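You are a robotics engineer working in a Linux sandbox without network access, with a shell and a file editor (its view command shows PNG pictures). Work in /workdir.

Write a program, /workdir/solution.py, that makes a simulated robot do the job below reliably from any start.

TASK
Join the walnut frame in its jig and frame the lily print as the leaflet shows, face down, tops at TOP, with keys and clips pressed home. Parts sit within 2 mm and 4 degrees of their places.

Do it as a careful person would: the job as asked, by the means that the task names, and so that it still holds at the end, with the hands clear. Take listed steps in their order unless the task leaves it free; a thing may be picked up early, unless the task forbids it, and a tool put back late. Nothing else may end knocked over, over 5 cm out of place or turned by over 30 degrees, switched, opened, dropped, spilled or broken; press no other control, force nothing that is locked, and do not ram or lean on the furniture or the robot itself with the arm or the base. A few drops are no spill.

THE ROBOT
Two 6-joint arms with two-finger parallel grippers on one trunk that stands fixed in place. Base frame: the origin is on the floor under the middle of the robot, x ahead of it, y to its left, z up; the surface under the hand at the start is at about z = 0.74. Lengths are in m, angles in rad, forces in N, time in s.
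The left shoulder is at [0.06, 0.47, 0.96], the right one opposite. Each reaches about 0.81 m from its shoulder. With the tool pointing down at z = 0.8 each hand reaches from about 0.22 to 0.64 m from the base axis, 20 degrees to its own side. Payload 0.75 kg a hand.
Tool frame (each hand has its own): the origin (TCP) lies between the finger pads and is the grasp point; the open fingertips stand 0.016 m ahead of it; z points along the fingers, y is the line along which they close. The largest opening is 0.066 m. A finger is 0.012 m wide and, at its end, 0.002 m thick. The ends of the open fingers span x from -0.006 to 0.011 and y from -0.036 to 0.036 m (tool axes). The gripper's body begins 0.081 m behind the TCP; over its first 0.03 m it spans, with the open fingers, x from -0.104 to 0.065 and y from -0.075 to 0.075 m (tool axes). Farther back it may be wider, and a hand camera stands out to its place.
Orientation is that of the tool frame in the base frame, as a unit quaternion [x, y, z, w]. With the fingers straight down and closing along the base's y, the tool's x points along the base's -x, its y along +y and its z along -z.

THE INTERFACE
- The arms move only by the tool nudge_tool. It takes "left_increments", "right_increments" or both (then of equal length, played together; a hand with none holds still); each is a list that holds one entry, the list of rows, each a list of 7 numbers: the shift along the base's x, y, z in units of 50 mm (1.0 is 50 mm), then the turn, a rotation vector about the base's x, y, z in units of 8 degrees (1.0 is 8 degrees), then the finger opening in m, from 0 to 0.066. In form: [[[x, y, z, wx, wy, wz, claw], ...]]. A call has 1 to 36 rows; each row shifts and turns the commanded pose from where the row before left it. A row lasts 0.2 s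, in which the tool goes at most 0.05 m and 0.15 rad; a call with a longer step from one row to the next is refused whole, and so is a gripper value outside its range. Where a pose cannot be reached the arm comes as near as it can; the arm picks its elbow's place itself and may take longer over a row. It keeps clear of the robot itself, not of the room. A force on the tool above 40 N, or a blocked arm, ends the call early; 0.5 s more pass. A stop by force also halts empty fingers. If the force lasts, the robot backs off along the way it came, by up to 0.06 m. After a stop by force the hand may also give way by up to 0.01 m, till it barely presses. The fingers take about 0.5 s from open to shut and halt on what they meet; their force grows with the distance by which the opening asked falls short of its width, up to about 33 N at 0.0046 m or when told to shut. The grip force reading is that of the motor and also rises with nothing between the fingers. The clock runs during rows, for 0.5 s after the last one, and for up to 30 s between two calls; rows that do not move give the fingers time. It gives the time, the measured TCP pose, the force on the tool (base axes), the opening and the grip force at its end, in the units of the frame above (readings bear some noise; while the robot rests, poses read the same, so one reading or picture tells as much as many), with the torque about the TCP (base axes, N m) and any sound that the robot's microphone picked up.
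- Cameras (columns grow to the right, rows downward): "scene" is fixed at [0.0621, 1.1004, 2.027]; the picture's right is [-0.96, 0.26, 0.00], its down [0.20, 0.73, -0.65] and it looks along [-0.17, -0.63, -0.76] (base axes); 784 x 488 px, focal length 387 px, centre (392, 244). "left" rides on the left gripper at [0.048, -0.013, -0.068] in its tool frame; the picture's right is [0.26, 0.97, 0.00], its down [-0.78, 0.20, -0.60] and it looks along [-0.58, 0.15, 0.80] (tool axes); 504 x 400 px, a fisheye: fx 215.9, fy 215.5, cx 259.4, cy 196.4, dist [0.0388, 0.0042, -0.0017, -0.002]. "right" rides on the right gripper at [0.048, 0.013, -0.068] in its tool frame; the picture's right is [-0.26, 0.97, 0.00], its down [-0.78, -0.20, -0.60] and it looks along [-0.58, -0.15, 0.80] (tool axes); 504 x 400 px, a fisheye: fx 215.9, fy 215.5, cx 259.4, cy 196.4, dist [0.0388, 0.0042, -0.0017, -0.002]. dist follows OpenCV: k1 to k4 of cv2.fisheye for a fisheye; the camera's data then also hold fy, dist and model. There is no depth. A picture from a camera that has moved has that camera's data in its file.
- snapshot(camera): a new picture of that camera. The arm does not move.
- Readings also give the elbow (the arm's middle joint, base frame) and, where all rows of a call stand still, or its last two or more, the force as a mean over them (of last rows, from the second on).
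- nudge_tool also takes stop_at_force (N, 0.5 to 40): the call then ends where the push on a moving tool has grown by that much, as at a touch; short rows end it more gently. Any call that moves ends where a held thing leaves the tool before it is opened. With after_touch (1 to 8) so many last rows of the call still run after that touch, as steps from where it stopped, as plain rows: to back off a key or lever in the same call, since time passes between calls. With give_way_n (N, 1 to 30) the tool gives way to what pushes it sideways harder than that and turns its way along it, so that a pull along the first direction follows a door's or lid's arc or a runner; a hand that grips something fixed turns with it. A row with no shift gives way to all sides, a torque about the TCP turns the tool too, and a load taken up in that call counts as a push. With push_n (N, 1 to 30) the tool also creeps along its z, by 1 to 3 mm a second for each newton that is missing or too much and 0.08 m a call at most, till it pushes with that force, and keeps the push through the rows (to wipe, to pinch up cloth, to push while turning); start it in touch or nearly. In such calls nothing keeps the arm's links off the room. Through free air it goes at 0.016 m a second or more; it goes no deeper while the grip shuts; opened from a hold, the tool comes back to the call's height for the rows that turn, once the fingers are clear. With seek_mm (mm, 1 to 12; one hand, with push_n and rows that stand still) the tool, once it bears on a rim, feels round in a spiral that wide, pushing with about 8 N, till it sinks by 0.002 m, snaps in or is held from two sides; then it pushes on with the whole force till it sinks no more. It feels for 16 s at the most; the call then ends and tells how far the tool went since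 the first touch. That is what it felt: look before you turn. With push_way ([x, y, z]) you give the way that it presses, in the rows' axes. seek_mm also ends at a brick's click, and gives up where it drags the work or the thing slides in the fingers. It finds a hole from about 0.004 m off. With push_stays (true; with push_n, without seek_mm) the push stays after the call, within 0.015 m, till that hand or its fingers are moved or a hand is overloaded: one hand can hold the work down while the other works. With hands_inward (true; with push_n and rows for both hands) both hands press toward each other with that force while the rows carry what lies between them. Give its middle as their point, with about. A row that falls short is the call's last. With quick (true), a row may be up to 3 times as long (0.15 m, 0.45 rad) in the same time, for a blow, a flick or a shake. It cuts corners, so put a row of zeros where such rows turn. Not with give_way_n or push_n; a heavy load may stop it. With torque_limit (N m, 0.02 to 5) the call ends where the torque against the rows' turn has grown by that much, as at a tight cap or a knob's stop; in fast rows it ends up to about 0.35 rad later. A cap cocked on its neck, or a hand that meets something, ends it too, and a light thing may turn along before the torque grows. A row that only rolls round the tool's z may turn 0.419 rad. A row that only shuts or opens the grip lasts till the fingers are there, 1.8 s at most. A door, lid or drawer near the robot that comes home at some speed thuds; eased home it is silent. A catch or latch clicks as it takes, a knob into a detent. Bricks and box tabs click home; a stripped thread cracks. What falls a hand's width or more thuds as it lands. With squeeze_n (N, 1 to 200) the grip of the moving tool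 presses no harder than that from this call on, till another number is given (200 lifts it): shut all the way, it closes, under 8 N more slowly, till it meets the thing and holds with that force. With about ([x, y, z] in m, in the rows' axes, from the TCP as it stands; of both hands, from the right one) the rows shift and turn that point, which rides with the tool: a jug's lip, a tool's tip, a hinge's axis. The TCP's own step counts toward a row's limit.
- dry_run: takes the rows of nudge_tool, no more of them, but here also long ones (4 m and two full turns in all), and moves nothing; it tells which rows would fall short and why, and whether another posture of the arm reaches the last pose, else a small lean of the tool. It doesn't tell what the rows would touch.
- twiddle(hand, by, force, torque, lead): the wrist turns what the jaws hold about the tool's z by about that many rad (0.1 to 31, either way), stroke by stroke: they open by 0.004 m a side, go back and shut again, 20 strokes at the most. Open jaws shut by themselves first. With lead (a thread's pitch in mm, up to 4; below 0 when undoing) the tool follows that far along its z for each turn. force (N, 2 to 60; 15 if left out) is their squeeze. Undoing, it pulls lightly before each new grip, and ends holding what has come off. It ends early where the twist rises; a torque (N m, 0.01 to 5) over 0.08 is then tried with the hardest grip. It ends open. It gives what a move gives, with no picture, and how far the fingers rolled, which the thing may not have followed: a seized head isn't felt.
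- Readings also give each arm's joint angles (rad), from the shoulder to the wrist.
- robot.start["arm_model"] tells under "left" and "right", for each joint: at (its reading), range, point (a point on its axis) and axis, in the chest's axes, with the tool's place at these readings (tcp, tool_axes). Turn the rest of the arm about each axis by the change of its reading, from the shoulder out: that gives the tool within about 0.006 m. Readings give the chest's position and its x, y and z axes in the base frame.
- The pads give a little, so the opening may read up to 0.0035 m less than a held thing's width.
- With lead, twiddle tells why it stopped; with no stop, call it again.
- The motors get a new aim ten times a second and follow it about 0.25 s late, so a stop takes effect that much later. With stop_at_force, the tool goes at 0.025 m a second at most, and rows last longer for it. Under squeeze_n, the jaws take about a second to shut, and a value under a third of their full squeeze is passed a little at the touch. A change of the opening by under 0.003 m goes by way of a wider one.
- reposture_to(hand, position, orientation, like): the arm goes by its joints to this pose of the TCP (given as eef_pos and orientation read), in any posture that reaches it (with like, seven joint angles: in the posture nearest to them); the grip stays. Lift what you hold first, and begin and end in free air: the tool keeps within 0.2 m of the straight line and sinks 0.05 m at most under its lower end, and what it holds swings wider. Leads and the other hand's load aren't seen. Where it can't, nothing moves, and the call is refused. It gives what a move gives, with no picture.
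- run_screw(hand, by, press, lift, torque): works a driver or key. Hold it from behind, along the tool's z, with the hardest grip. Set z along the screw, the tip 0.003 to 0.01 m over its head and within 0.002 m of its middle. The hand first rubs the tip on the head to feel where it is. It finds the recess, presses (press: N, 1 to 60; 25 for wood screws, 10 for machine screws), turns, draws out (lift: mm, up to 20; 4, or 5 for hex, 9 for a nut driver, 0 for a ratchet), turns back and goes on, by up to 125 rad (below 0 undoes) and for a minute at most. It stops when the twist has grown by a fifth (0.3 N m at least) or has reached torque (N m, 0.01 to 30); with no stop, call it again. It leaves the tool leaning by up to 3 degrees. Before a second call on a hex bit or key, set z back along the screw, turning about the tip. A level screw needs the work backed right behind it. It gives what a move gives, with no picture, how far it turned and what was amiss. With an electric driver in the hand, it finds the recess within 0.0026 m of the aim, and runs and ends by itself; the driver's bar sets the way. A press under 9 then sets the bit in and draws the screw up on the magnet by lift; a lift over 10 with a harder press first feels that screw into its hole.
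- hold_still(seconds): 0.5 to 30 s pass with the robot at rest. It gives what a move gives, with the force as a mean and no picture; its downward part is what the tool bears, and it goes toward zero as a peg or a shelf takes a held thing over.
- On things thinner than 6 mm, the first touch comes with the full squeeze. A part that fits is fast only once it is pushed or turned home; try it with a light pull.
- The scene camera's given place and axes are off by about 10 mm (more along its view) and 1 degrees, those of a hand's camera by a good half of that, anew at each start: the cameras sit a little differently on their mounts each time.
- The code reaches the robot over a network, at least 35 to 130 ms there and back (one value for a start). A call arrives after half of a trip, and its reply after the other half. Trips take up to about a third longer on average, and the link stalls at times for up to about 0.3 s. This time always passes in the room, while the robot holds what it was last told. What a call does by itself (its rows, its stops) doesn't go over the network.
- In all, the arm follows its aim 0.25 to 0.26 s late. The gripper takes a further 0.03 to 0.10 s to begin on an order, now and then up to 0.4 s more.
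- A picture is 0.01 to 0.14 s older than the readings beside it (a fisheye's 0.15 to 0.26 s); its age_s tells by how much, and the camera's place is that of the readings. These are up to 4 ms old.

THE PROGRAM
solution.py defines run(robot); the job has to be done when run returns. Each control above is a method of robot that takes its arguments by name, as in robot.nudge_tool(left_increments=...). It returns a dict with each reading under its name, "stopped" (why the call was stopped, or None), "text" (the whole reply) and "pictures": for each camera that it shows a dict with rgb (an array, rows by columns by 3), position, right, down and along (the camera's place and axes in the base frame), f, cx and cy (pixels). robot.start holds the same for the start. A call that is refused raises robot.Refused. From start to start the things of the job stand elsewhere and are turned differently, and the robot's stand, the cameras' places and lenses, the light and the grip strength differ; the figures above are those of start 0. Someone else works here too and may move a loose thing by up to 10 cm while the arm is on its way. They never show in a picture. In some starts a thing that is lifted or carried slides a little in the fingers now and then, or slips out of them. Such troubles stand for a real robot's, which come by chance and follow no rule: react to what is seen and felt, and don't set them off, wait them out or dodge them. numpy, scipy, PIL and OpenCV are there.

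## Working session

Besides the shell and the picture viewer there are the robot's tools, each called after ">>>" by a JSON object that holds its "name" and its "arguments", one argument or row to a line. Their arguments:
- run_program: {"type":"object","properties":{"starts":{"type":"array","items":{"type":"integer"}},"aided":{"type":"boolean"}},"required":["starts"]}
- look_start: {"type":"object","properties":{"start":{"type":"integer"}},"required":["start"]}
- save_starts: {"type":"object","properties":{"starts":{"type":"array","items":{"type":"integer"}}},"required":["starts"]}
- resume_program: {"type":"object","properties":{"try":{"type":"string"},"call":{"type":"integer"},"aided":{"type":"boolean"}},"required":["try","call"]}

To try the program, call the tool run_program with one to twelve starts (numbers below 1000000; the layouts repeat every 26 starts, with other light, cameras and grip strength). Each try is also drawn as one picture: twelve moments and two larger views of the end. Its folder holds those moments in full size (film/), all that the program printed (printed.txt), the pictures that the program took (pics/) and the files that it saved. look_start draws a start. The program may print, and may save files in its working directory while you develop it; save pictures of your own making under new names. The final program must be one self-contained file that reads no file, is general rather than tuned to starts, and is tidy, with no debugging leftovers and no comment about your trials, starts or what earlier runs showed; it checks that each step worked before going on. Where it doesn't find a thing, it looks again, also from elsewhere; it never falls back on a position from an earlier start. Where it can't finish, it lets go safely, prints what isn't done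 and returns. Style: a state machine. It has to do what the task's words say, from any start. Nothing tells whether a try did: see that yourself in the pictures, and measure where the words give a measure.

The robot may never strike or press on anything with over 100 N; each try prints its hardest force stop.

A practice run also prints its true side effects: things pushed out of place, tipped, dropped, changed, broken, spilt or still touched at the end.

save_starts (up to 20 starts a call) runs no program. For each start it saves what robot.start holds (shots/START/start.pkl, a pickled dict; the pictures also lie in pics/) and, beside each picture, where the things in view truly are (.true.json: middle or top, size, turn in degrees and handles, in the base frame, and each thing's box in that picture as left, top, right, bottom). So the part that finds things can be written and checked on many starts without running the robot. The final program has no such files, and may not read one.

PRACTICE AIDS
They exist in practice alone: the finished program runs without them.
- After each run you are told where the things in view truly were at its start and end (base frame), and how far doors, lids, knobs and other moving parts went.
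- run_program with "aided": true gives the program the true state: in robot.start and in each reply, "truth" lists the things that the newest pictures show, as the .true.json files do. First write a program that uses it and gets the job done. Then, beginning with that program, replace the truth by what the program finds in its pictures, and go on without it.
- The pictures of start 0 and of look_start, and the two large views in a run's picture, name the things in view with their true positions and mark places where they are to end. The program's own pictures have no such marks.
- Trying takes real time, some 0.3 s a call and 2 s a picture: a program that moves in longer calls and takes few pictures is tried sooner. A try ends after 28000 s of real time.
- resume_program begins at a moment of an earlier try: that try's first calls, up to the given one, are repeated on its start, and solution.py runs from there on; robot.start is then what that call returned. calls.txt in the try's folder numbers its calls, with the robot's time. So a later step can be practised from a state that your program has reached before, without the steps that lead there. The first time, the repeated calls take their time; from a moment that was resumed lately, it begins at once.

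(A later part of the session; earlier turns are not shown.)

View /workdir/v/lay.png

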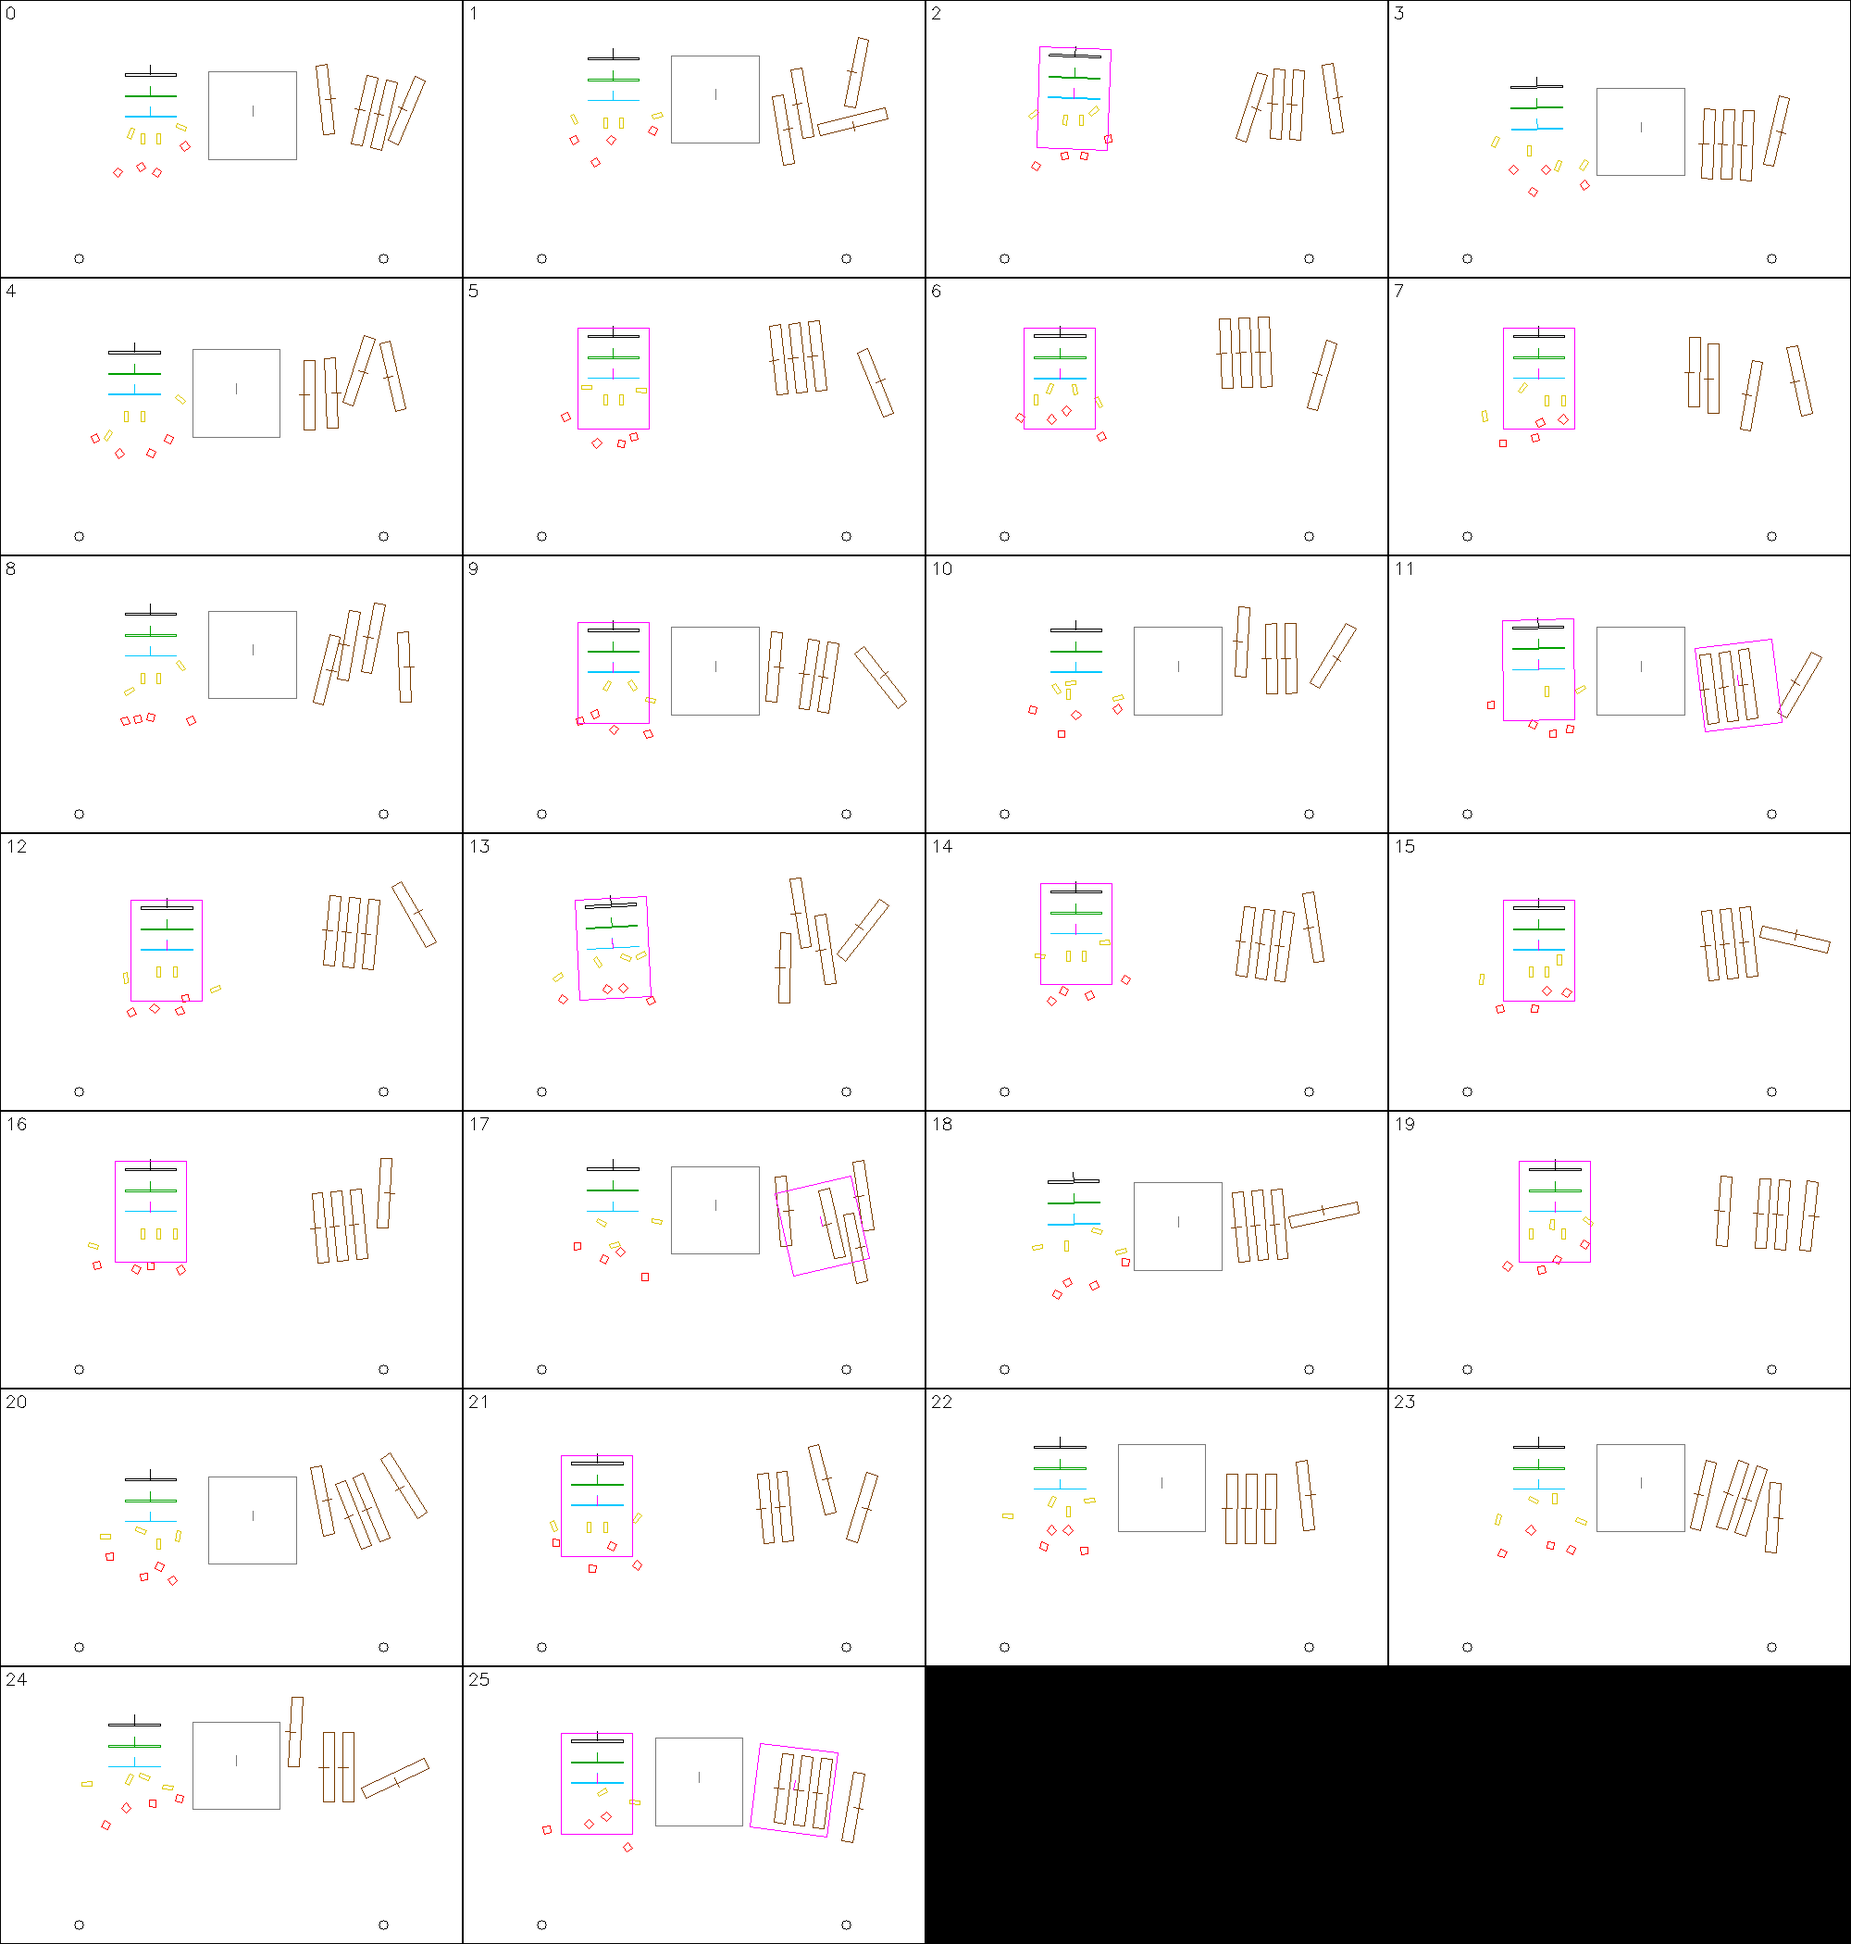

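```bash
cd /workdir && cat > lay2.py <<'E'
import json,pickle,cv2,numpy as np
for s in range(26):
    t=json.load(open(f'shots/{s}/pics/000_scene.true.json'))['things']
    f=lambda n:[(round((x['centre'][2]-.74)*1000),x['tilt']) for x in t if x['name']==n]
    print(s,'R',f('mitred rail'),'K',f('dovetail key'),'C',f('retaining clip'),[(x['yaw'],x['tilt']) for x in t if x['name'][:2] in('ac','li','ha')])
    for x in t:
        if x['name'][:2] not in('mi','do','re','ac','li','ha','sq') and s in (11,25,17): print('    ',x)
ims=[]
for s in [0,1,2,3,4,5]:
    d=pickle.load(open(f'shots/{s}/start.pkl','rb'))
    ims.append(np.hstack([d['pictures'][c]['rgb'][::-1,::-1,::-1] for c in('left','right')]))
cv2.imwrite('v/a.png',np.vstack([np.hstack(ims[i:i+2]) for i in (0,2,4)]))
E
python3 lay2.py
```

```text
0 R [(12, 0), (23, 0), (23, 0), (23, 0)] K [(8, 0), (19, 0), (8, 0), (19, 0)] C [(21, 0), (21, 0), (21, 0), (18, 17)] [(-90.0, 91), (-90.0, 90), (-90.0, 90)]
1 R [(23, 0), (23, 0), (23, 0), (19, 8)] K [(8, 0), (8, 0), (19, 0), (8, 0)] C [(9, 125), (21, 0), (21, 0), (7, 17)] [(-90.0, 91), (-90.0, 90), (-90.0, 90)]
2 R [(23, 0), (23, 0), (23, 0), (18, 13)] K [(8, 0), (6, 90), (6, 90), (19, 0)] C [(7, 17), (21, 0), (21, 0), (21, 4)] [(-92.0, 91), (-92.0, 90), (-92.0, 90)]
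3 R [(23, 0), (23, 0), (23, 0), (23, 0)] K [(19, 0), (8, 0), (19, 0), (8, 0)] C [(5, 100), (21, 0), (18, 17), (7, 17)] [(-89.0, 91), (-89.0, 90), (-89.0, 90)]
4 R [(23, 0), (23, 0), (12, 0), (23, 0)] K [(8, 0), (8, 0), (8, 0), (19, 0)] C [(18, 17), (21, 0), (21, 0), (5, 100)] [(-90.0, 91), (-90.0, 90), (-90.0, 90)]
5 R [(23, 0), (23, 0), (23, 0), (12, 0)] K [(8, 0), (8, 0), (8, 0), (8, 0)] C [(16, 100), (21, 0), (21, 0), (18, 17)] [(-90.0, 91), (-90.0, 90), (-90.0, 90)]
6 R [(23, 0), (23, 0), (23, 0), (12, 0)] K [(8, 0), (19, 0), (19, 0), (6, 90)] C [(21, 0), (18, 32), (21, 3), (7, 17)] [(-90.0, 90), (-90.0, 90), (-90.0, 90)]
7 R [(23, 0), (12, 0), (12, 0), (23, 0)] K [(8, 0), (8, 0), (19, 0), (19, 0)] C [(7, 17), (18, 17), (21, 0), (21, 0)] [(-90.0, 91), (-90.0, 90), (-90.0, 90)]
8 R [(23, 0), (23, 0), (23, 0), (18, 5)] K [(8, 0), (8, 180), (8, 0), (8, 0)] C [(18, 17), (21, 0), (21, 0), (18, 17)] [(-90.0, 91), (-90.0, 90), (-90.0, 90)]
9 R [(17, 23), (23, 0), (23, 0), (17, 5)] K [(19, 0), (19, 0), (8, 0), (8, 0)] C [(21, 10), (21, 4), (13, 45)] [(-90.0, 91), (-90.0, 90), (-90.0, 90)]
10 R [(23, 0), (23, 0), (23, 0), (18, 7)] K [(6, 90), (8, 0), (19, 0), (8, 0)] C [(21, 0), (21, 0), (18, 17), (5, 100)] [(-90.0, 91), (-90.0, 90), (-90.0, 90)]
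11 R [(23, 0), (23, 0), (23, 0), (12, 0)] K [(8, 180), (8, 0), (8, 0), (9, 90)] C [(21, 0), (5, 100)] [(-89.0, 91), (-89.0, 90), (-89.0, 90)]
     {'name': 'moulding board', 'centre': [0.456, -0.367, 0.745], 'size': [0.24, 0.26, 0.011], 'yaw': -83.0, 'tilt': 0, 'foot_top_z': [0.74, 0.751], 'box': [203, 191, 256, 221]}
     {'name': 'sheet board', 'centre': [0.504, 0.25, 0.756], 'size': [0.22, 0.31, 0.033], 'yaw': -89.0, 'tilt': 0, 'foot_top_z': [0.74, 0.773], 'box': [116, 278, 215, 322]}
12 R [(23, 0), (23, 0), (23, 0), (19, 7)] K [(8, 0), (8, 0), (8, 0), (19, 0)] C [(5, 100), (21, 0), (21, 0), (5, 100)] [(-90.0, 91), (-90.0, 90), (-90.0, 90)]
13 R [(23, 0), (23, 0), (23, 0), (20, 5)] K [(8, 0), (19, 0), (19, 0), (8, 0)] C [(5, 100), (21, 7), (16, 100), (18, 17)] [(-87.0, 91), (-87.0, 90), (-87.0, 90)]
14 R [(23, 0), (23, 0), (23, 0), (23, 0)] K [(8, 0), (6, 90), (8, 0), (8, 0)] C [(13, 45), (21, 0), (21, 0), (16, 100)] [(-90.0, 91), (-90.0, 90), (-90.0, 90)]
15 R [(23, 0), (23, 0), (23, 0), (19, 4)] K [(8, 0), (8, 0), (19, 0), (19, 0)] C [(5, 100), (21, 0), (21, 0), (18, 17)] [(-90.0, 91), (-90.0, 90), (-90.0, 90)]
16 R [(23, 0), (23, 0), (23, 0), (23, 0)] K [(8, 0), (8, 0), (8, 0), (8, 0)] C [(7, 17), (21, 0), (21, 0), (21, 0)] [(-90.0, 91), (-90.0, 90), (-90.0, 90)]
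17 R [(23, 0), (23, 0), (23, 0), (12, 0)] K [(19, 0), (19, 0), (19, 0), (8, 0)] C [(18, 17), (16, 100), (7, 17)] [(-90.0, 91), (-90.0, 90), (-90.0, 90)]
     {'name': 'moulding board', 'centre': [0.502, -0.396, 0.745], 'size': [0.24, 0.26, 0.011], 'yaw': -77.0, 'tilt': 0, 'foot_top_z': [0.74, 0.751], 'box': [202, 174, 263, 203]}
18 R [(23, 0), (23, 0), (23, 0), (20, 4)] K [(8, 0), (6, 90), (8, 0), (8, 0)] C [(13, 45), (21, 0), (16, 100), (5, 100)] [(-89.0, 91), (-89.0, 90), (-89.0, 90)]
19 R [(23, 0), (12, 0), (23, 0), (23, 0)] K [(8, 0), (6, 90), (19, 0), (19, 0)] C [(21, 0), (21, 4), (21, 0), (16, 100)] [(-90.0, 91), (-90.0, 90), (-90.0, 90)]
20 R [(23, 0), (23, 0), (23, 0), (18, 28)] K [(8, 0), (8, 0), (19, 0), (8, 0)] C [(7, 17), (18, 17), (21, 0), (21, 6)] [(-90.0, 91), (-90.0, 90), (-90.0, 90)]
21 R [(23, 0), (23, 0), (23, 0), (12, 0)] K [(8, 0), (8, 0), (19, 0), (8, 0)] C [(5, 100), (21, 0), (21, 0), (7, 17)] [(-90.0, 91), (-90.0, 90), (-90.0, 90)]
22 R [(23, 0), (23, 0), (23, 0), (19, 17)] K [(8, 0), (19, 0), (19, 0), (8, 0)] C [(7, 17), (21, 4), (21, 0), (18, 17)] [(-90.0, 91), (-90.0, 90), (-90.0, 90)]
23 R [(23, 0), (23, 0), (23, 0), (23, 0)] K [(8, 0), (19, 0), (8, 0), (8, 0)] C [(7, 17), (16, 100), (18, 17), (7, 17)] [(-90.0, 91), (-90.0, 90), (-90.0, 90)]
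24 R [(18, 28), (23, 0), (23, 0), (19, 4)] K [(8, 0), (19, 0), (19, 0), (8, 0)] C [(9, 180), (21, 4), (18, 17), (21, 4)] [(-90.0, 91), (-90.0, 90), (-90.0, 90)]
25 R [(12, 0), (23, 0), (23, 0), (23, 0)] K [(8, 0), (19, 0), (19, 0), (8, 0)] C [(16, 100), (13, 45)] [(-90.0, 91), (-90.0, 90), (-90.0, 90)]
     {'name': 'moulding board', 'centre': [0.475, -0.308, 0.745], 'size': [0.24, 0.26, 0.011], 'yaw': -97.0, 'tilt': 0, 'foot_top_z': [0.74, 0.751], 'box': [172, 192, 241, 225]}
     {'name': 'sheet board', 'centre': [0.495, 0.299, 0.756], 'size': [0.22, 0.31, 0.033], 'yaw': -90.0, 'tilt': 0, 'foot_top_z': [0.74, 0.773], 'box': [104, 283, 201, 330]}
```

View /workdir/v/a.png

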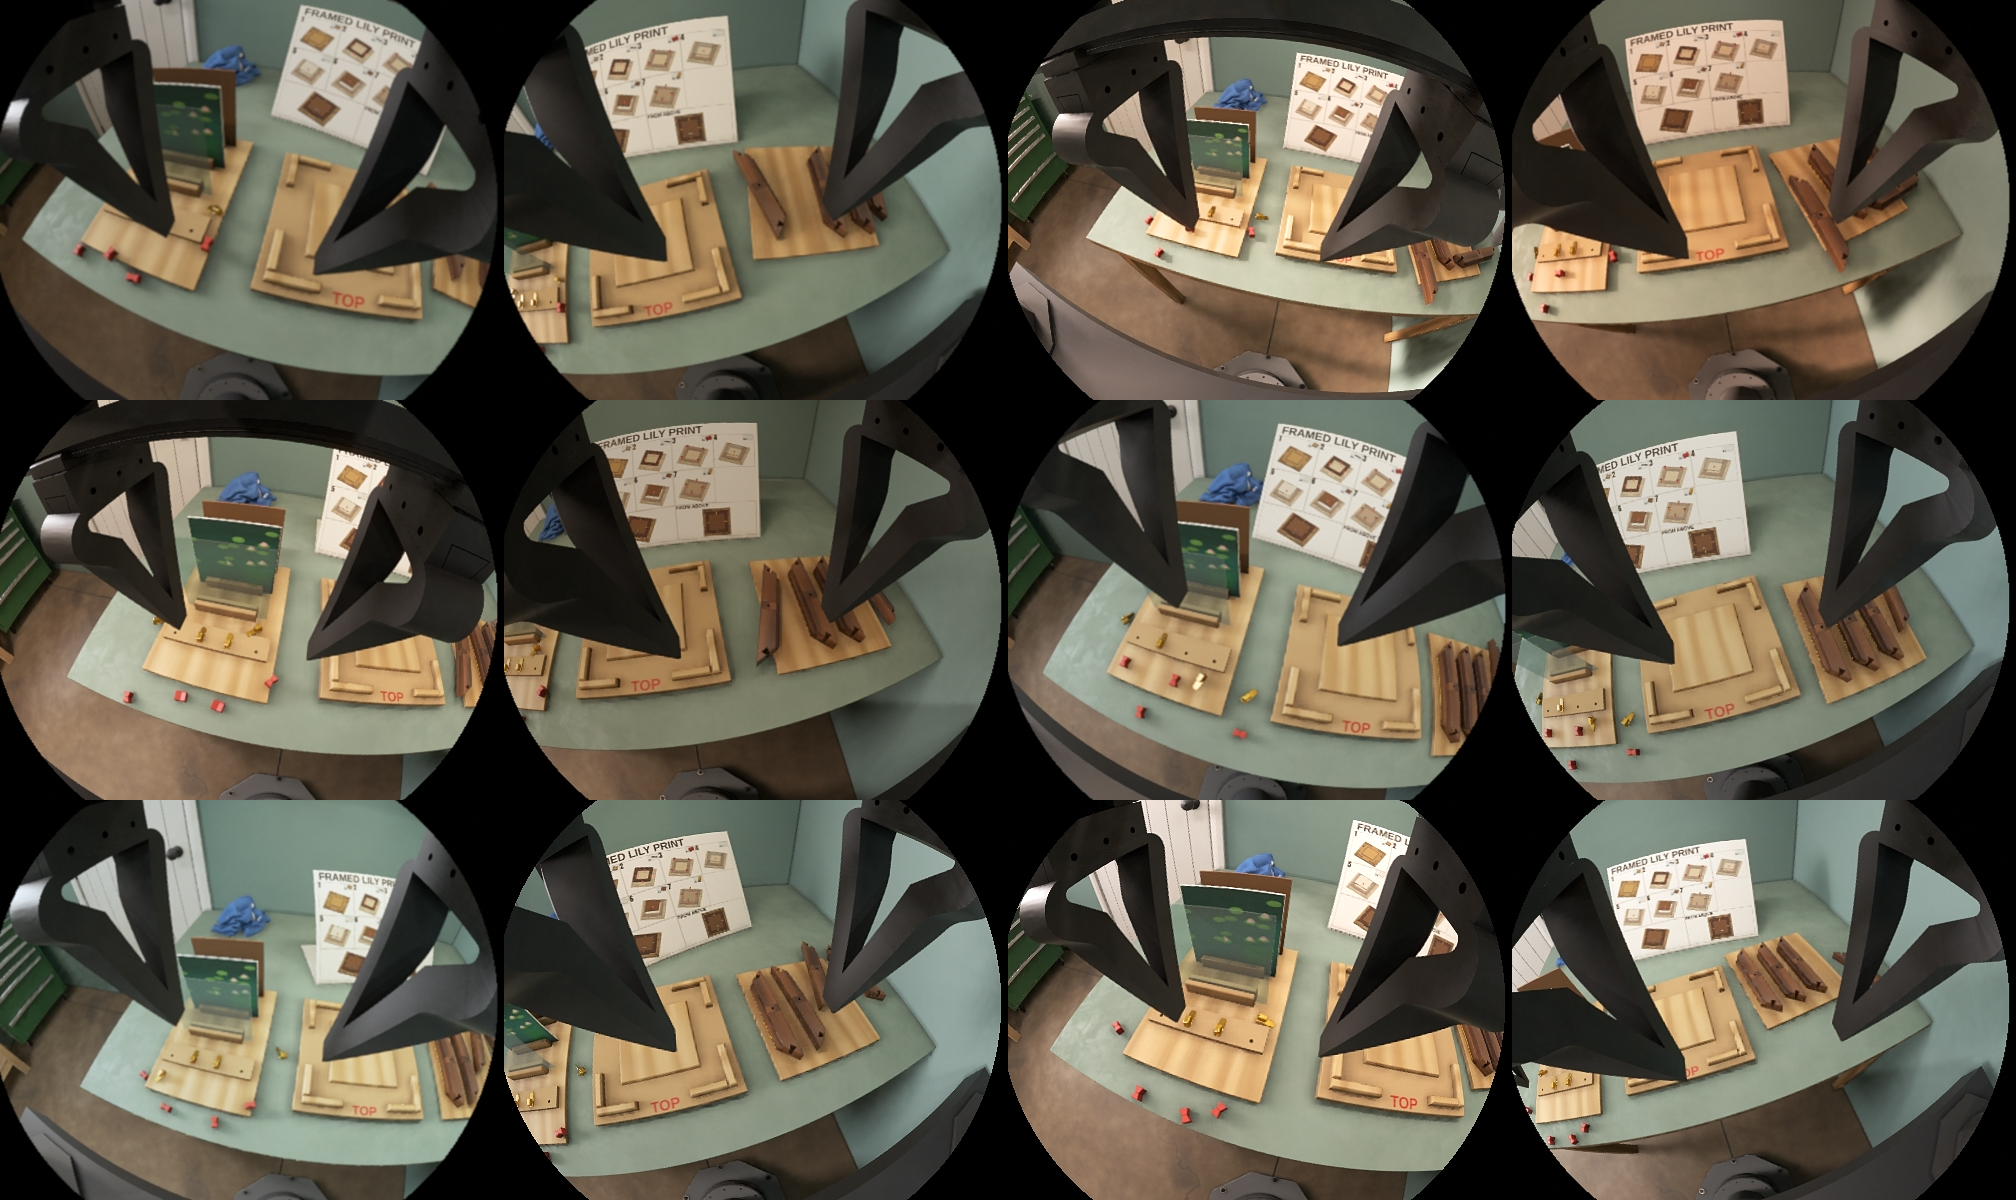

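```bash
cd /workdir && cat > lay3.py <<'E'
import json,pickle,cv2,numpy as np
from scipy.spatial.transform import Rotation as Ro
np.set_printoptions(precision=4,suppress=True,linewidth=200)
for s in range(26):
    d=pickle.load(open(f'shots/{s}/start.pkl','rb'))
    for h in('left','right'):
        p=d['pictures'][h];R=Ro.from_quat(d[h+'_orientation']).as_matrix()
        print(s,h[0],R.T@(p['position']-d[h+'_eef_pos']),(R.T@p['right']).round(2),(R.T@p['along']).round(2),p['f'],p['cx'],p['cy'],p['rgb'].shape[:2],p['dist'][0])
E
python3 lay3.py
cat > solution.py <<'E'
import numpy as np, pickle
from scipy.spatial.transform import Rotation as Ro
DOWN=np.diag([-1.,1,-1])
def run(robot):
    st={'r':robot.start}
    cmd={h:[np.array(robot.start[h+'_eef_pos']),Ro.from_quat(robot.start[h+'_orientation']).as_matrix()] for h in('left','right')}
    log=[robot.start]
    def go(h,p,R,g=.066):
        p=np.array(p,float);p0,R0=cmd[h]
        w=Ro.from_matrix(R@R0.T).as_rotvec()
        n=int(max(np.linalg.norm(p-p0)/.04,np.linalg.norm(w)/.12))+1
        row=list((p-p0)/n/.05)+list(np.degrees(w)/n/8)+[g]
        r=robot.nudge_tool(**{h+'_increments':[[row]*n+[[0]*6+[g]]*2]})
        cmd[h]=[p,R]
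        print(h,p,r[h+'_eef_pos'],r['stopped'],list(r.get('pictures',{})),r['time'])
        log.append(r)
        return r
    def snap(h):
        r=robot.snapshot(camera=h);log.append(r);return r
    ry=lambda a:Ro.from_euler('y',a,degrees=True).as_matrix()
    rz=lambda a:Ro.from_euler('z',a,degrees=True).as_matrix()
    r=go('left',[.33,.25,.95],DOWN);print(r['text']);print(r.keys())
    r=go('right',[.5,-.1,.95],rz(15)@ry(-20)@DOWN)
    r=snap('right');print(r['text']);print(r.keys())
    for y,z in[(-.03,.92),(-.1,.92),(-.17,.92),(-.17,.85),(-.1,.85),(-.03,.85)]:
        go('right',[.68,y,z],rz(15)@ry(-30)@DOWN);snap('right')
    go('right',[.5,-.1,.95],DOWN)
    pickle.dump(log,open('log.pkl','wb'))
E
```

```text
0 l [ 0.0481 -0.0138 -0.0686] [ 0.26  0.97 -0.  ] [-0.58  0.15  0.8 ] 215.9 259.4 196.4 (400, 504) 0.0388
0 r [ 0.0462  0.0125 -0.0668] [-0.26  0.97  0.  ] [-0.58 -0.15  0.8 ] 215.9 259.4 196.4 (400, 504) 0.0388
1 l [ 0.0468 -0.0135 -0.0685] [ 0.26  0.97 -0.  ] [-0.58  0.16  0.8 ] 215.9 259.4 196.4 (400, 504) 0.0388
1 r [ 0.0471  0.0141 -0.067 ] [-0.25  0.97 -0.  ] [-0.58 -0.15  0.8 ] 215.9 259.4 196.4 (400, 504) 0.0388
2 l [ 0.0473 -0.0132 -0.0682] [ 0.26  0.97 -0.  ] [-0.58  0.15  0.8 ] 215.9 259.4 196.4 (400, 504) 0.0388
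2 r [ 0.0466  0.0136 -0.0671] [-0.26  0.97  0.  ] [-0.58 -0.15  0.8 ] 215.9 259.4 196.4 (400, 504) 0.0388
3 l [ 0.0468 -0.0126 -0.0682] [0.26 0.97 0.  ] [-0.58  0.15  0.8 ] 215.9 259.4 196.4 (400, 504) 0.0388
3 r [ 0.0476  0.014  -0.0671] [-0.26  0.97  0.  ] [-0.57 -0.15  0.8 ] 215.9 259.4 196.4 (400, 504) 0.0388
4 l [ 0.0473 -0.0139 -0.0685] [0.26 0.97 0.  ] [-0.58  0.15  0.8 ] 215.9 259.4 196.4 (400, 504) 0.0388
4 r [ 0.046   0.0139 -0.0672] [-0.26  0.97  0.  ] [-0.58 -0.15  0.8 ] 215.9 259.4 196.4 (400, 504) 0.0388
5 l [ 0.0483 -0.0126 -0.0684] [ 0.26  0.97 -0.  ] [-0.58  0.15  0.8 ] 215.9 259.4 196.4 (400, 504) 0.0388
5 r [ 0.0467  0.0111 -0.067 ] [-0.26  0.97  0.  ] [-0.58 -0.15  0.8 ] 215.9 259.4 196.4 (400, 504) 0.0388
6 l [ 0.0484 -0.0123 -0.0687] [ 0.26  0.97 -0.  ] [-0.58  0.15  0.8 ] 215.9 259.4 196.4 (400, 504) 0.0388
6 r [ 0.048  0.011 -0.067] [-0.26  0.97  0.  ] [-0.58 -0.15  0.8 ] 215.9 259.4 196.4 (400, 504) 0.0388
7 l [ 0.0483 -0.0126 -0.0681] [0.26 0.97 0.  ] [-0.58  0.15  0.8 ] 215.9 259.4 196.4 (400, 504) 0.0388
7 r [ 0.0472  0.011  -0.067 ] [-0.26  0.97  0.  ] [-0.58 -0.15  0.8 ] 215.9 259.4 196.4 (400, 504) 0.0388
8 l [ 0.0481 -0.0136 -0.0684] [ 0.26  0.97 -0.  ] [-0.58  0.15  0.8 ] 215.9 259.4 196.4 (400, 504) 0.0388
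8 r [ 0.0461  0.0124 -0.067 ] [-0.25  0.97 -0.  ] [-0.58 -0.15  0.8 ] 215.9 259.4 196.4 (400, 504) 0.0388
9 l [ 0.0467 -0.0136 -0.0684] [ 0.26  0.97 -0.  ] [-0.58  0.15  0.8 ] 215.9 259.4 196.4 (400, 504) 0.0388
9 r [ 0.0472  0.0134 -0.0674] [-0.26  0.97  0.  ] [-0.58 -0.15  0.8 ] 215.9 259.4 196.4 (400, 504) 0.0388
10 l [ 0.0462 -0.0125 -0.0687] [ 0.26  0.97 -0.  ] [-0.58  0.15  0.8 ] 215.9 259.4 196.4 (400, 504) 0.0388
10 r [ 0.0483  0.0142 -0.067 ] [-0.26  0.97 -0.  ] [-0.58 -0.15  0.8 ] 215.9 259.4 196.4 (400, 504) 0.0388
11 l [ 0.0467 -0.0132 -0.0686] [0.26 0.97 0.  ] [-0.58  0.15  0.8 ] 215.9 259.4 196.4 (400, 504) 0.0388
11 r [ 0.0473  0.0139 -0.0669] [-0.26  0.97  0.  ] [-0.58 -0.15  0.8 ] 215.9 259.4 196.4 (400, 504) 0.0388
12 l [ 0.0483 -0.0127 -0.0683] [ 0.26  0.97 -0.  ] [-0.58  0.15  0.8 ] 215.9 259.4 196.4 (400, 504) 0.0388
12 r [ 0.0467  0.0113 -0.0669] [-0.26  0.97 -0.  ] [-0.58 -0.15  0.8 ] 215.9 259.4 196.4 (400, 504) 0.0388
13 l [ 0.0475 -0.0134 -0.0684] [ 0.26  0.97 -0.  ] [-0.58  0.15  0.8 ] 215.9 259.4 196.4 (400, 504) 0.0388
13 r [ 0.046   0.0131 -0.0671] [-0.26  0.97 -0.  ] [-0.58 -0.15  0.8 ] 215.9 259.4 196.4 (400, 504) 0.0388
14 l [ 0.047  -0.0131 -0.0682] [ 0.26  0.97 -0.  ] [-0.58  0.15  0.8 ] 215.9 259.4 196.4 (400, 504) 0.0388
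14 r [ 0.0473  0.0136 -0.0671] [-0.26  0.97  0.  ] [-0.58 -0.15  0.8 ] 215.9 259.4 196.4 (400, 504) 0.0388
15 l [ 0.0482 -0.0119 -0.0686] [ 0.26  0.97 -0.  ] [-0.58  0.15  0.8 ] 215.9 259.4 196.4 (400, 504) 0.0388
15 r [ 0.0481  0.0111 -0.0669] [-0.26  0.97  0.  ] [-0.58 -0.15  0.8 ] 215.9 259.4 196.4 (400, 504) 0.0388
16 l [ 0.0467 -0.0126 -0.0685] [ 0.26  0.97 -0.  ] [-0.58  0.15  0.8 ] 215.9 259.4 196.4 (400, 504) 0.0388
16 r [ 0.0472  0.0138 -0.0672] [-0.26  0.97 -0.  ] [-0.58 -0.15  0.8 ] 215.9 259.4 196.4 (400, 504) 0.0388
17 l [ 0.0468 -0.0133 -0.0682] [ 0.26  0.97 -0.  ] [-0.58  0.15  0.8 ] 215.9 259.4 196.4 (400, 504) 0.0388
17 r [ 0.0463  0.0133 -0.0672] [-0.26  0.97 -0.  ] [-0.58 -0.15  0.8 ] 215.9 259.4 196.4 (400, 504) 0.0388
18 l [ 0.0474 -0.0119 -0.0684] [ 0.26  0.97 -0.  ] [-0.58  0.15  0.8 ] 215.9 259.4 196.4 (400, 504) 0.0388
18 r [ 0.0487  0.0124 -0.0673] [-0.26  0.97 -0.  ] [-0.57 -0.15  0.8 ] 215.9 259.4 196.4 (400, 504) 0.0388
19 l [ 0.0482 -0.013  -0.0684] [ 0.26  0.97 -0.  ] [-0.58  0.16  0.8 ] 215.9 259.4 196.4 (400, 504) 0.0388
19 r [ 0.047   0.0109 -0.067 ] [-0.26  0.97 -0.  ] [-0.58 -0.15  0.8 ] 215.9 259.4 196.4 (400, 504) 0.0388
20 l [ 0.0471 -0.0121 -0.0683] [ 0.26  0.97 -0.  ] [-0.58  0.15  0.8 ] 215.9 259.4 196.4 (400, 504) 0.0388
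20 r [ 0.0486  0.0134 -0.0671] [-0.26  0.97  0.  ] [-0.58 -0.15  0.8 ] 215.9 259.4 196.4 (400, 504) 0.0388
21 l [ 0.047  -0.0118 -0.0685] [0.26 0.97 0.  ] [-0.58  0.15  0.8 ] 215.9 259.4 196.4 (400, 504) 0.0388
21 r [ 0.0487  0.0124 -0.0672] [-0.26  0.97  0.  ] [-0.58 -0.15  0.8 ] 215.9 259.4 196.4 (400, 504) 0.0388
22 l [ 0.0481 -0.0122 -0.0686] [ 0.26  0.97 -0.  ] [-0.58  0.15  0.8 ] 215.9 259.4 196.4 (400, 504) 0.0388
22 r [ 0.0481  0.0116 -0.0674] [-0.26  0.97 -0.  ] [-0.58 -0.15  0.8 ] 215.9 259.4 196.4 (400, 504) 0.0388
23 l [ 0.0472 -0.0134 -0.0684] [ 0.26  0.97 -0.  ] [-0.58  0.15  0.8 ] 215.9 259.4 196.4 (400, 504) 0.0388
23 r [ 0.0465  0.0135 -0.0669] [-0.25  0.97 -0.  ] [-0.58 -0.15  0.8 ] 215.9 259.4 196.4 (400, 504) 0.0388
24 l [ 0.0476 -0.0134 -0.0684] [ 0.26  0.97 -0.  ] [-0.58  0.15  0.8 ] 215.9 259.4 196.4 (400, 504) 0.0388
24 r [ 0.0459  0.0125 -0.0672] [-0.26  0.97 -0.  ] [-0.58 -0.15  0.8 ] 215.9 259.4 196.4 (400, 504) 0.0388
25 l [ 0.0473 -0.0133 -0.0683] [ 0.26  0.97 -0.  ] [-0.57  0.15  0.8 ] 215.9 259.4 196.4 (400, 504) 0.0388
25 r [ 0.0462  0.0133 -0.0673] [-0.26  0.97  0.  ] [-0.57 -0.15  0.8 ] 215.9 259.4 196.4 (400, 504) 0.0388
```

>>> {"name": "run_program", "arguments": {
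  "starts": [0],
  "aided": true
}}

```text
start 0: the program ran to its end; ended at 15 s after 16 calls; force stops 0; side effects: none; picture: runs/003_start0/film.png
truly, at the start (base frame, m): mitred rail middle [0.516, -0.542, 0.752], turned -23.0 degrees; mitred rail middle [0.549, -0.291, 0.763], turned -174.0 degrees; mitred rail middle [0.515, -0.412, 0.763], turned -13.0 degrees; mitred rail middle [0.501, -0.471, 0.763], turned -13.0 degrees; acrylic pane middle [0.497, 0.249, 0.831], turned -90.0 degrees; lily pond print middle [0.56, 0.249, 0.831], turned -90.0 degrees; hardboard back middle [0.626, 0.249, 0.831], turned -90.0 degrees; dovetail key middle [0.325, 0.35, 0.748], turned 138.0 degrees; retaining clip middle [0.445, 0.31, 0.761], turned 69.0 degrees; dovetail key middle [0.342, 0.278, 0.759], turned -57.0 degrees; retaining clip middle [0.428, 0.274, 0.761], turned -90.0 degrees; dovetail key middle [0.325, 0.229, 0.748], turned -126.0 degrees; retaining clip middle [0.428, 0.224, 0.761], turned -90.0 degrees; dovetail key middle [0.406, 0.143, 0.759], turned 131.0 degrees; retaining clip middle [0.465, 0.154, 0.758], turned -23.0 degrees; squaring jig middle [0.5, -0.066, 0.755], turned -90.0 degrees
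truly, at the end (base frame, m): mitred rail middle [0.516, -0.542, 0.752], turned -23.0 degrees; mitred rail middle [0.549, -0.291, 0.763], turned -174.0 degrees; mitred rail middle [0.515, -0.412, 0.763], turned -13.0 degrees; mitred rail middle [0.501, -0.471, 0.763], turned -13.0 degrees; acrylic pane middle [0.497, 0.249, 0.831], turned -90.0 degrees; lily pond print middle [0.56, 0.249, 0.831], turned -90.0 degrees; hardboard back middle [0.626, 0.249, 0.831], turned -90.0 degrees; dovetail key middle [0.325, 0.35, 0.748], turned 138.0 degrees; retaining clip middle [0.445, 0.31, 0.761], turned 69.0 degrees; dovetail key middle [0.342, 0.278, 0.759], turned -57.0 degrees; retaining clip middle [0.428, 0.274, 0.761], turned -90.0 degrees; dovetail key middle [0.325, 0.229, 0.748], turned -126.0 degrees; retaining clip middle [0.428, 0.224, 0.761], turned -90.0 degrees; dovetail key middle [0.406, 0.143, 0.759], turned 131.0 degrees; retaining clip middle [0.465, 0.154, 0.758], turned -23.0 degrees; squaring jig middle [0.5, -0.066, 0.755], turned -90.0 degrees
left [0.33 0.25 0.95] [0.3306, 0.2503, 0.9512] None [] 1.9
time: 1.9
left_eef_pos: [0.3306, 0.2503, 0.9512]
left_orientation: [-0.001, 1.0, 0.0, -0.003]
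left_contact_force: [8.5, -6.9, 0.1]
left_mean force: [8.04, -6.29, 0.02]
left_ft_torque: [0.27, 0.12, -0.01]
left_grip_width: 0.066
left_gripper_force: 0.1
left_joint angles: [0.679, 0.033, 0.0, 1.902, 0.005, 1.213, 0.679]
left_elbow: [0.1138, 0.4269, 1.2579]
right_eef_pos: [0.3618, -0.2086, 1.039]
right_orientation: [-0.002, 1.0, -0.005, -0.006]
right_contact_force: [-0.2, -0.6, 0.0]
right_mean force: [-0.4, 0.02, -0.06]
right_ft_torque: [-0.04, -0.04, 0.04]
right_grip_width: 0.066
right_gripper_force: 0.1
right_joint angles: [0.714, 0.145, 0.0, 1.457, -0.002, 1.553, 0.71]
right_elbow: [0.139, -0.4001, 1.2478]
left joints allow a turn about the tool's z of: [3.665, -2.269]
chest position: [0.0, 0.0002, 0.9601]
chest axes: [[1.0, 0.0, 0.0], [0.0, 1.0, 0.0], [0.0, 0.0, 1.0]]
dict_keys(['stopped', 'text', 'time', 'left_eef_pos', 'left_orientation', 'left_contact_force', 'left_mean force', 'left_ft_torque', 'left_grip_width', 'left_gripper_force', 'left_joint angles', 'left_elbow', 'right_eef_pos', 'right_orientation', 'right_contact_force', 'right_mean force', 'right_ft_torque', 'right_grip_width', 'right_gripper_force', 'right_joint angles', 'right_elbow', "left joints allow a turn about the tool's z of", 'chest position', 'chest axes', 'truth', 'pictures'])
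right [ 0.5  -0.1   0.95] [0.4987, -0.1049, 0.9499] None [] 3.9
taken
dict_keys(['stopped', 'text', 'taken', 'truth', 'pictures'])
right [ 0.68 -0.03  0.92] [0.5851, -0.0668, 0.9325] None [] 5.3
right [ 0.68 -0.1   0.92] [0.5852, -0.1398, 0.9134] None [] 7.0
right [ 0.68 -0.17  0.92] [0.585, -0.2092, 0.9181] None [] 8.4
right [ 0.68 -0.17  0.85] [0.5844, -0.2087, 0.8658] None [] 9.8
right [ 0.68 -0.1   0.85] [0.5822, -0.1385, 0.8618] None [] 11.2
right [ 0.68 -0.03  0.85] [0.5838, -0.069, 0.8601] None [] 12.6
right [ 0.5  -0.1   0.95] [0.4077, -0.1366, 0.9548] None [] 14.8
```

```bash
cd /workdir && ls -R runs/003_start0 | head -70; cat runs/003_start0/calls.txt | cut -c1-200
```

```text
runs/003_start0:
calls.txt
film
film.png
log.pkl
pics
printed.txt
solution.py

runs/003_start0/film:
00_0s.png
01_0s.png
02_5s.png
03_5s.png
04_5s.png
05_5s.png
06_11s.png
07_11s.png
08_11s.png
09_11s.png
10_15s.png
11_15s.png

runs/003_start0/pics:
000_left.json
000_left.png
000_right.json
000_right.png
000_scene.json
000_scene.png
003_right.json
003_right.png
006_right.json
006_right.png
008_right.json
008_right.png
010_right.json
010_right.png
012_right.json
012_right.png
015_right.json
015_right.png
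017_right.json
017_right.png
1 1.9 s nudge_tool
2 3.9 s nudge_tool
3 3.9 s snapshot
4 5.3 s nudge_tool
5 5.4 s snapshot
6 7.0 s nudge_tool
7 7.1 s snapshot
8 8.4 s nudge_tool
9 8.5 s snapshot
10 9.8 s nudge_tool
11 9.9 s snapshot
12 11.2 s nudge_tool
13 11.3 s snapshot
14 12.6 s nudge_tool
15 12.7 s snapshot
16 14.8 s nudge_tool
```

View /workdir/runs/003_start0/film.png

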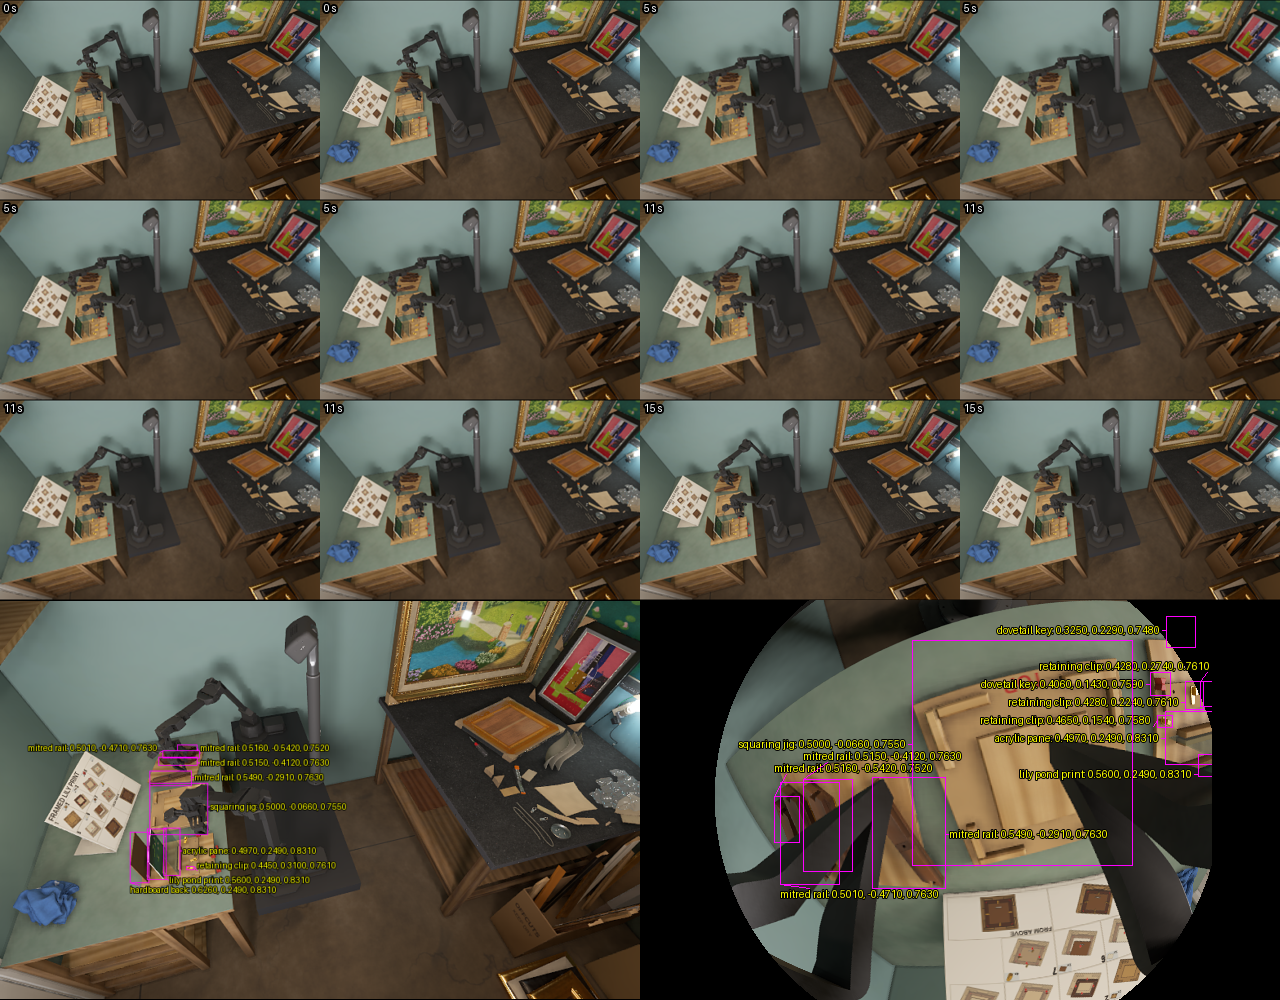

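```bash
cd /workdir && python3 -c "
import pickle,cv2,numpy as np
L=pickle.load(open('runs/003_start0/log.pkl','rb'))
print(L[4]['text'].split('right_elbow')[1]); print(L[3]['taken'])
ims=[cv2.imread(f'runs/003_start0/pics/{n}_right.png')[::-1,::-1] for n in ('006','017')]
cv2.imwrite('v/a.png',cv2.resize(np.hstack(ims),None,fx=1.8,fy=1.8,interpolation=cv2.INTER_CUBIC))
print(L[3]['truth'][0])
"
```

```text
: [0.2835, -0.2787, 1.0483]
right hand out of reach, approached as far as the arm can: row 3 (row 3: the arm is stretched; short by 0.023 m and 0.017 rad)
right joints allow a turn about the tool's z of: [2.618, -3.491]
chest position: [0.0, 0.0002, 0.9601]
chest axes: [[1.0, 0.0, 0.0], [0.0, 1.0, 0.0], [0.0, 0.0, 1.0]]

{'name': 'mitred rail', 'centre': [0.516, -0.542, 0.752], 'size': [0.215, 0.034, 0.024], 'yaw': -23.0, 'tilt': 0, 'foot_top_z': [0.74, 0.764]}
```

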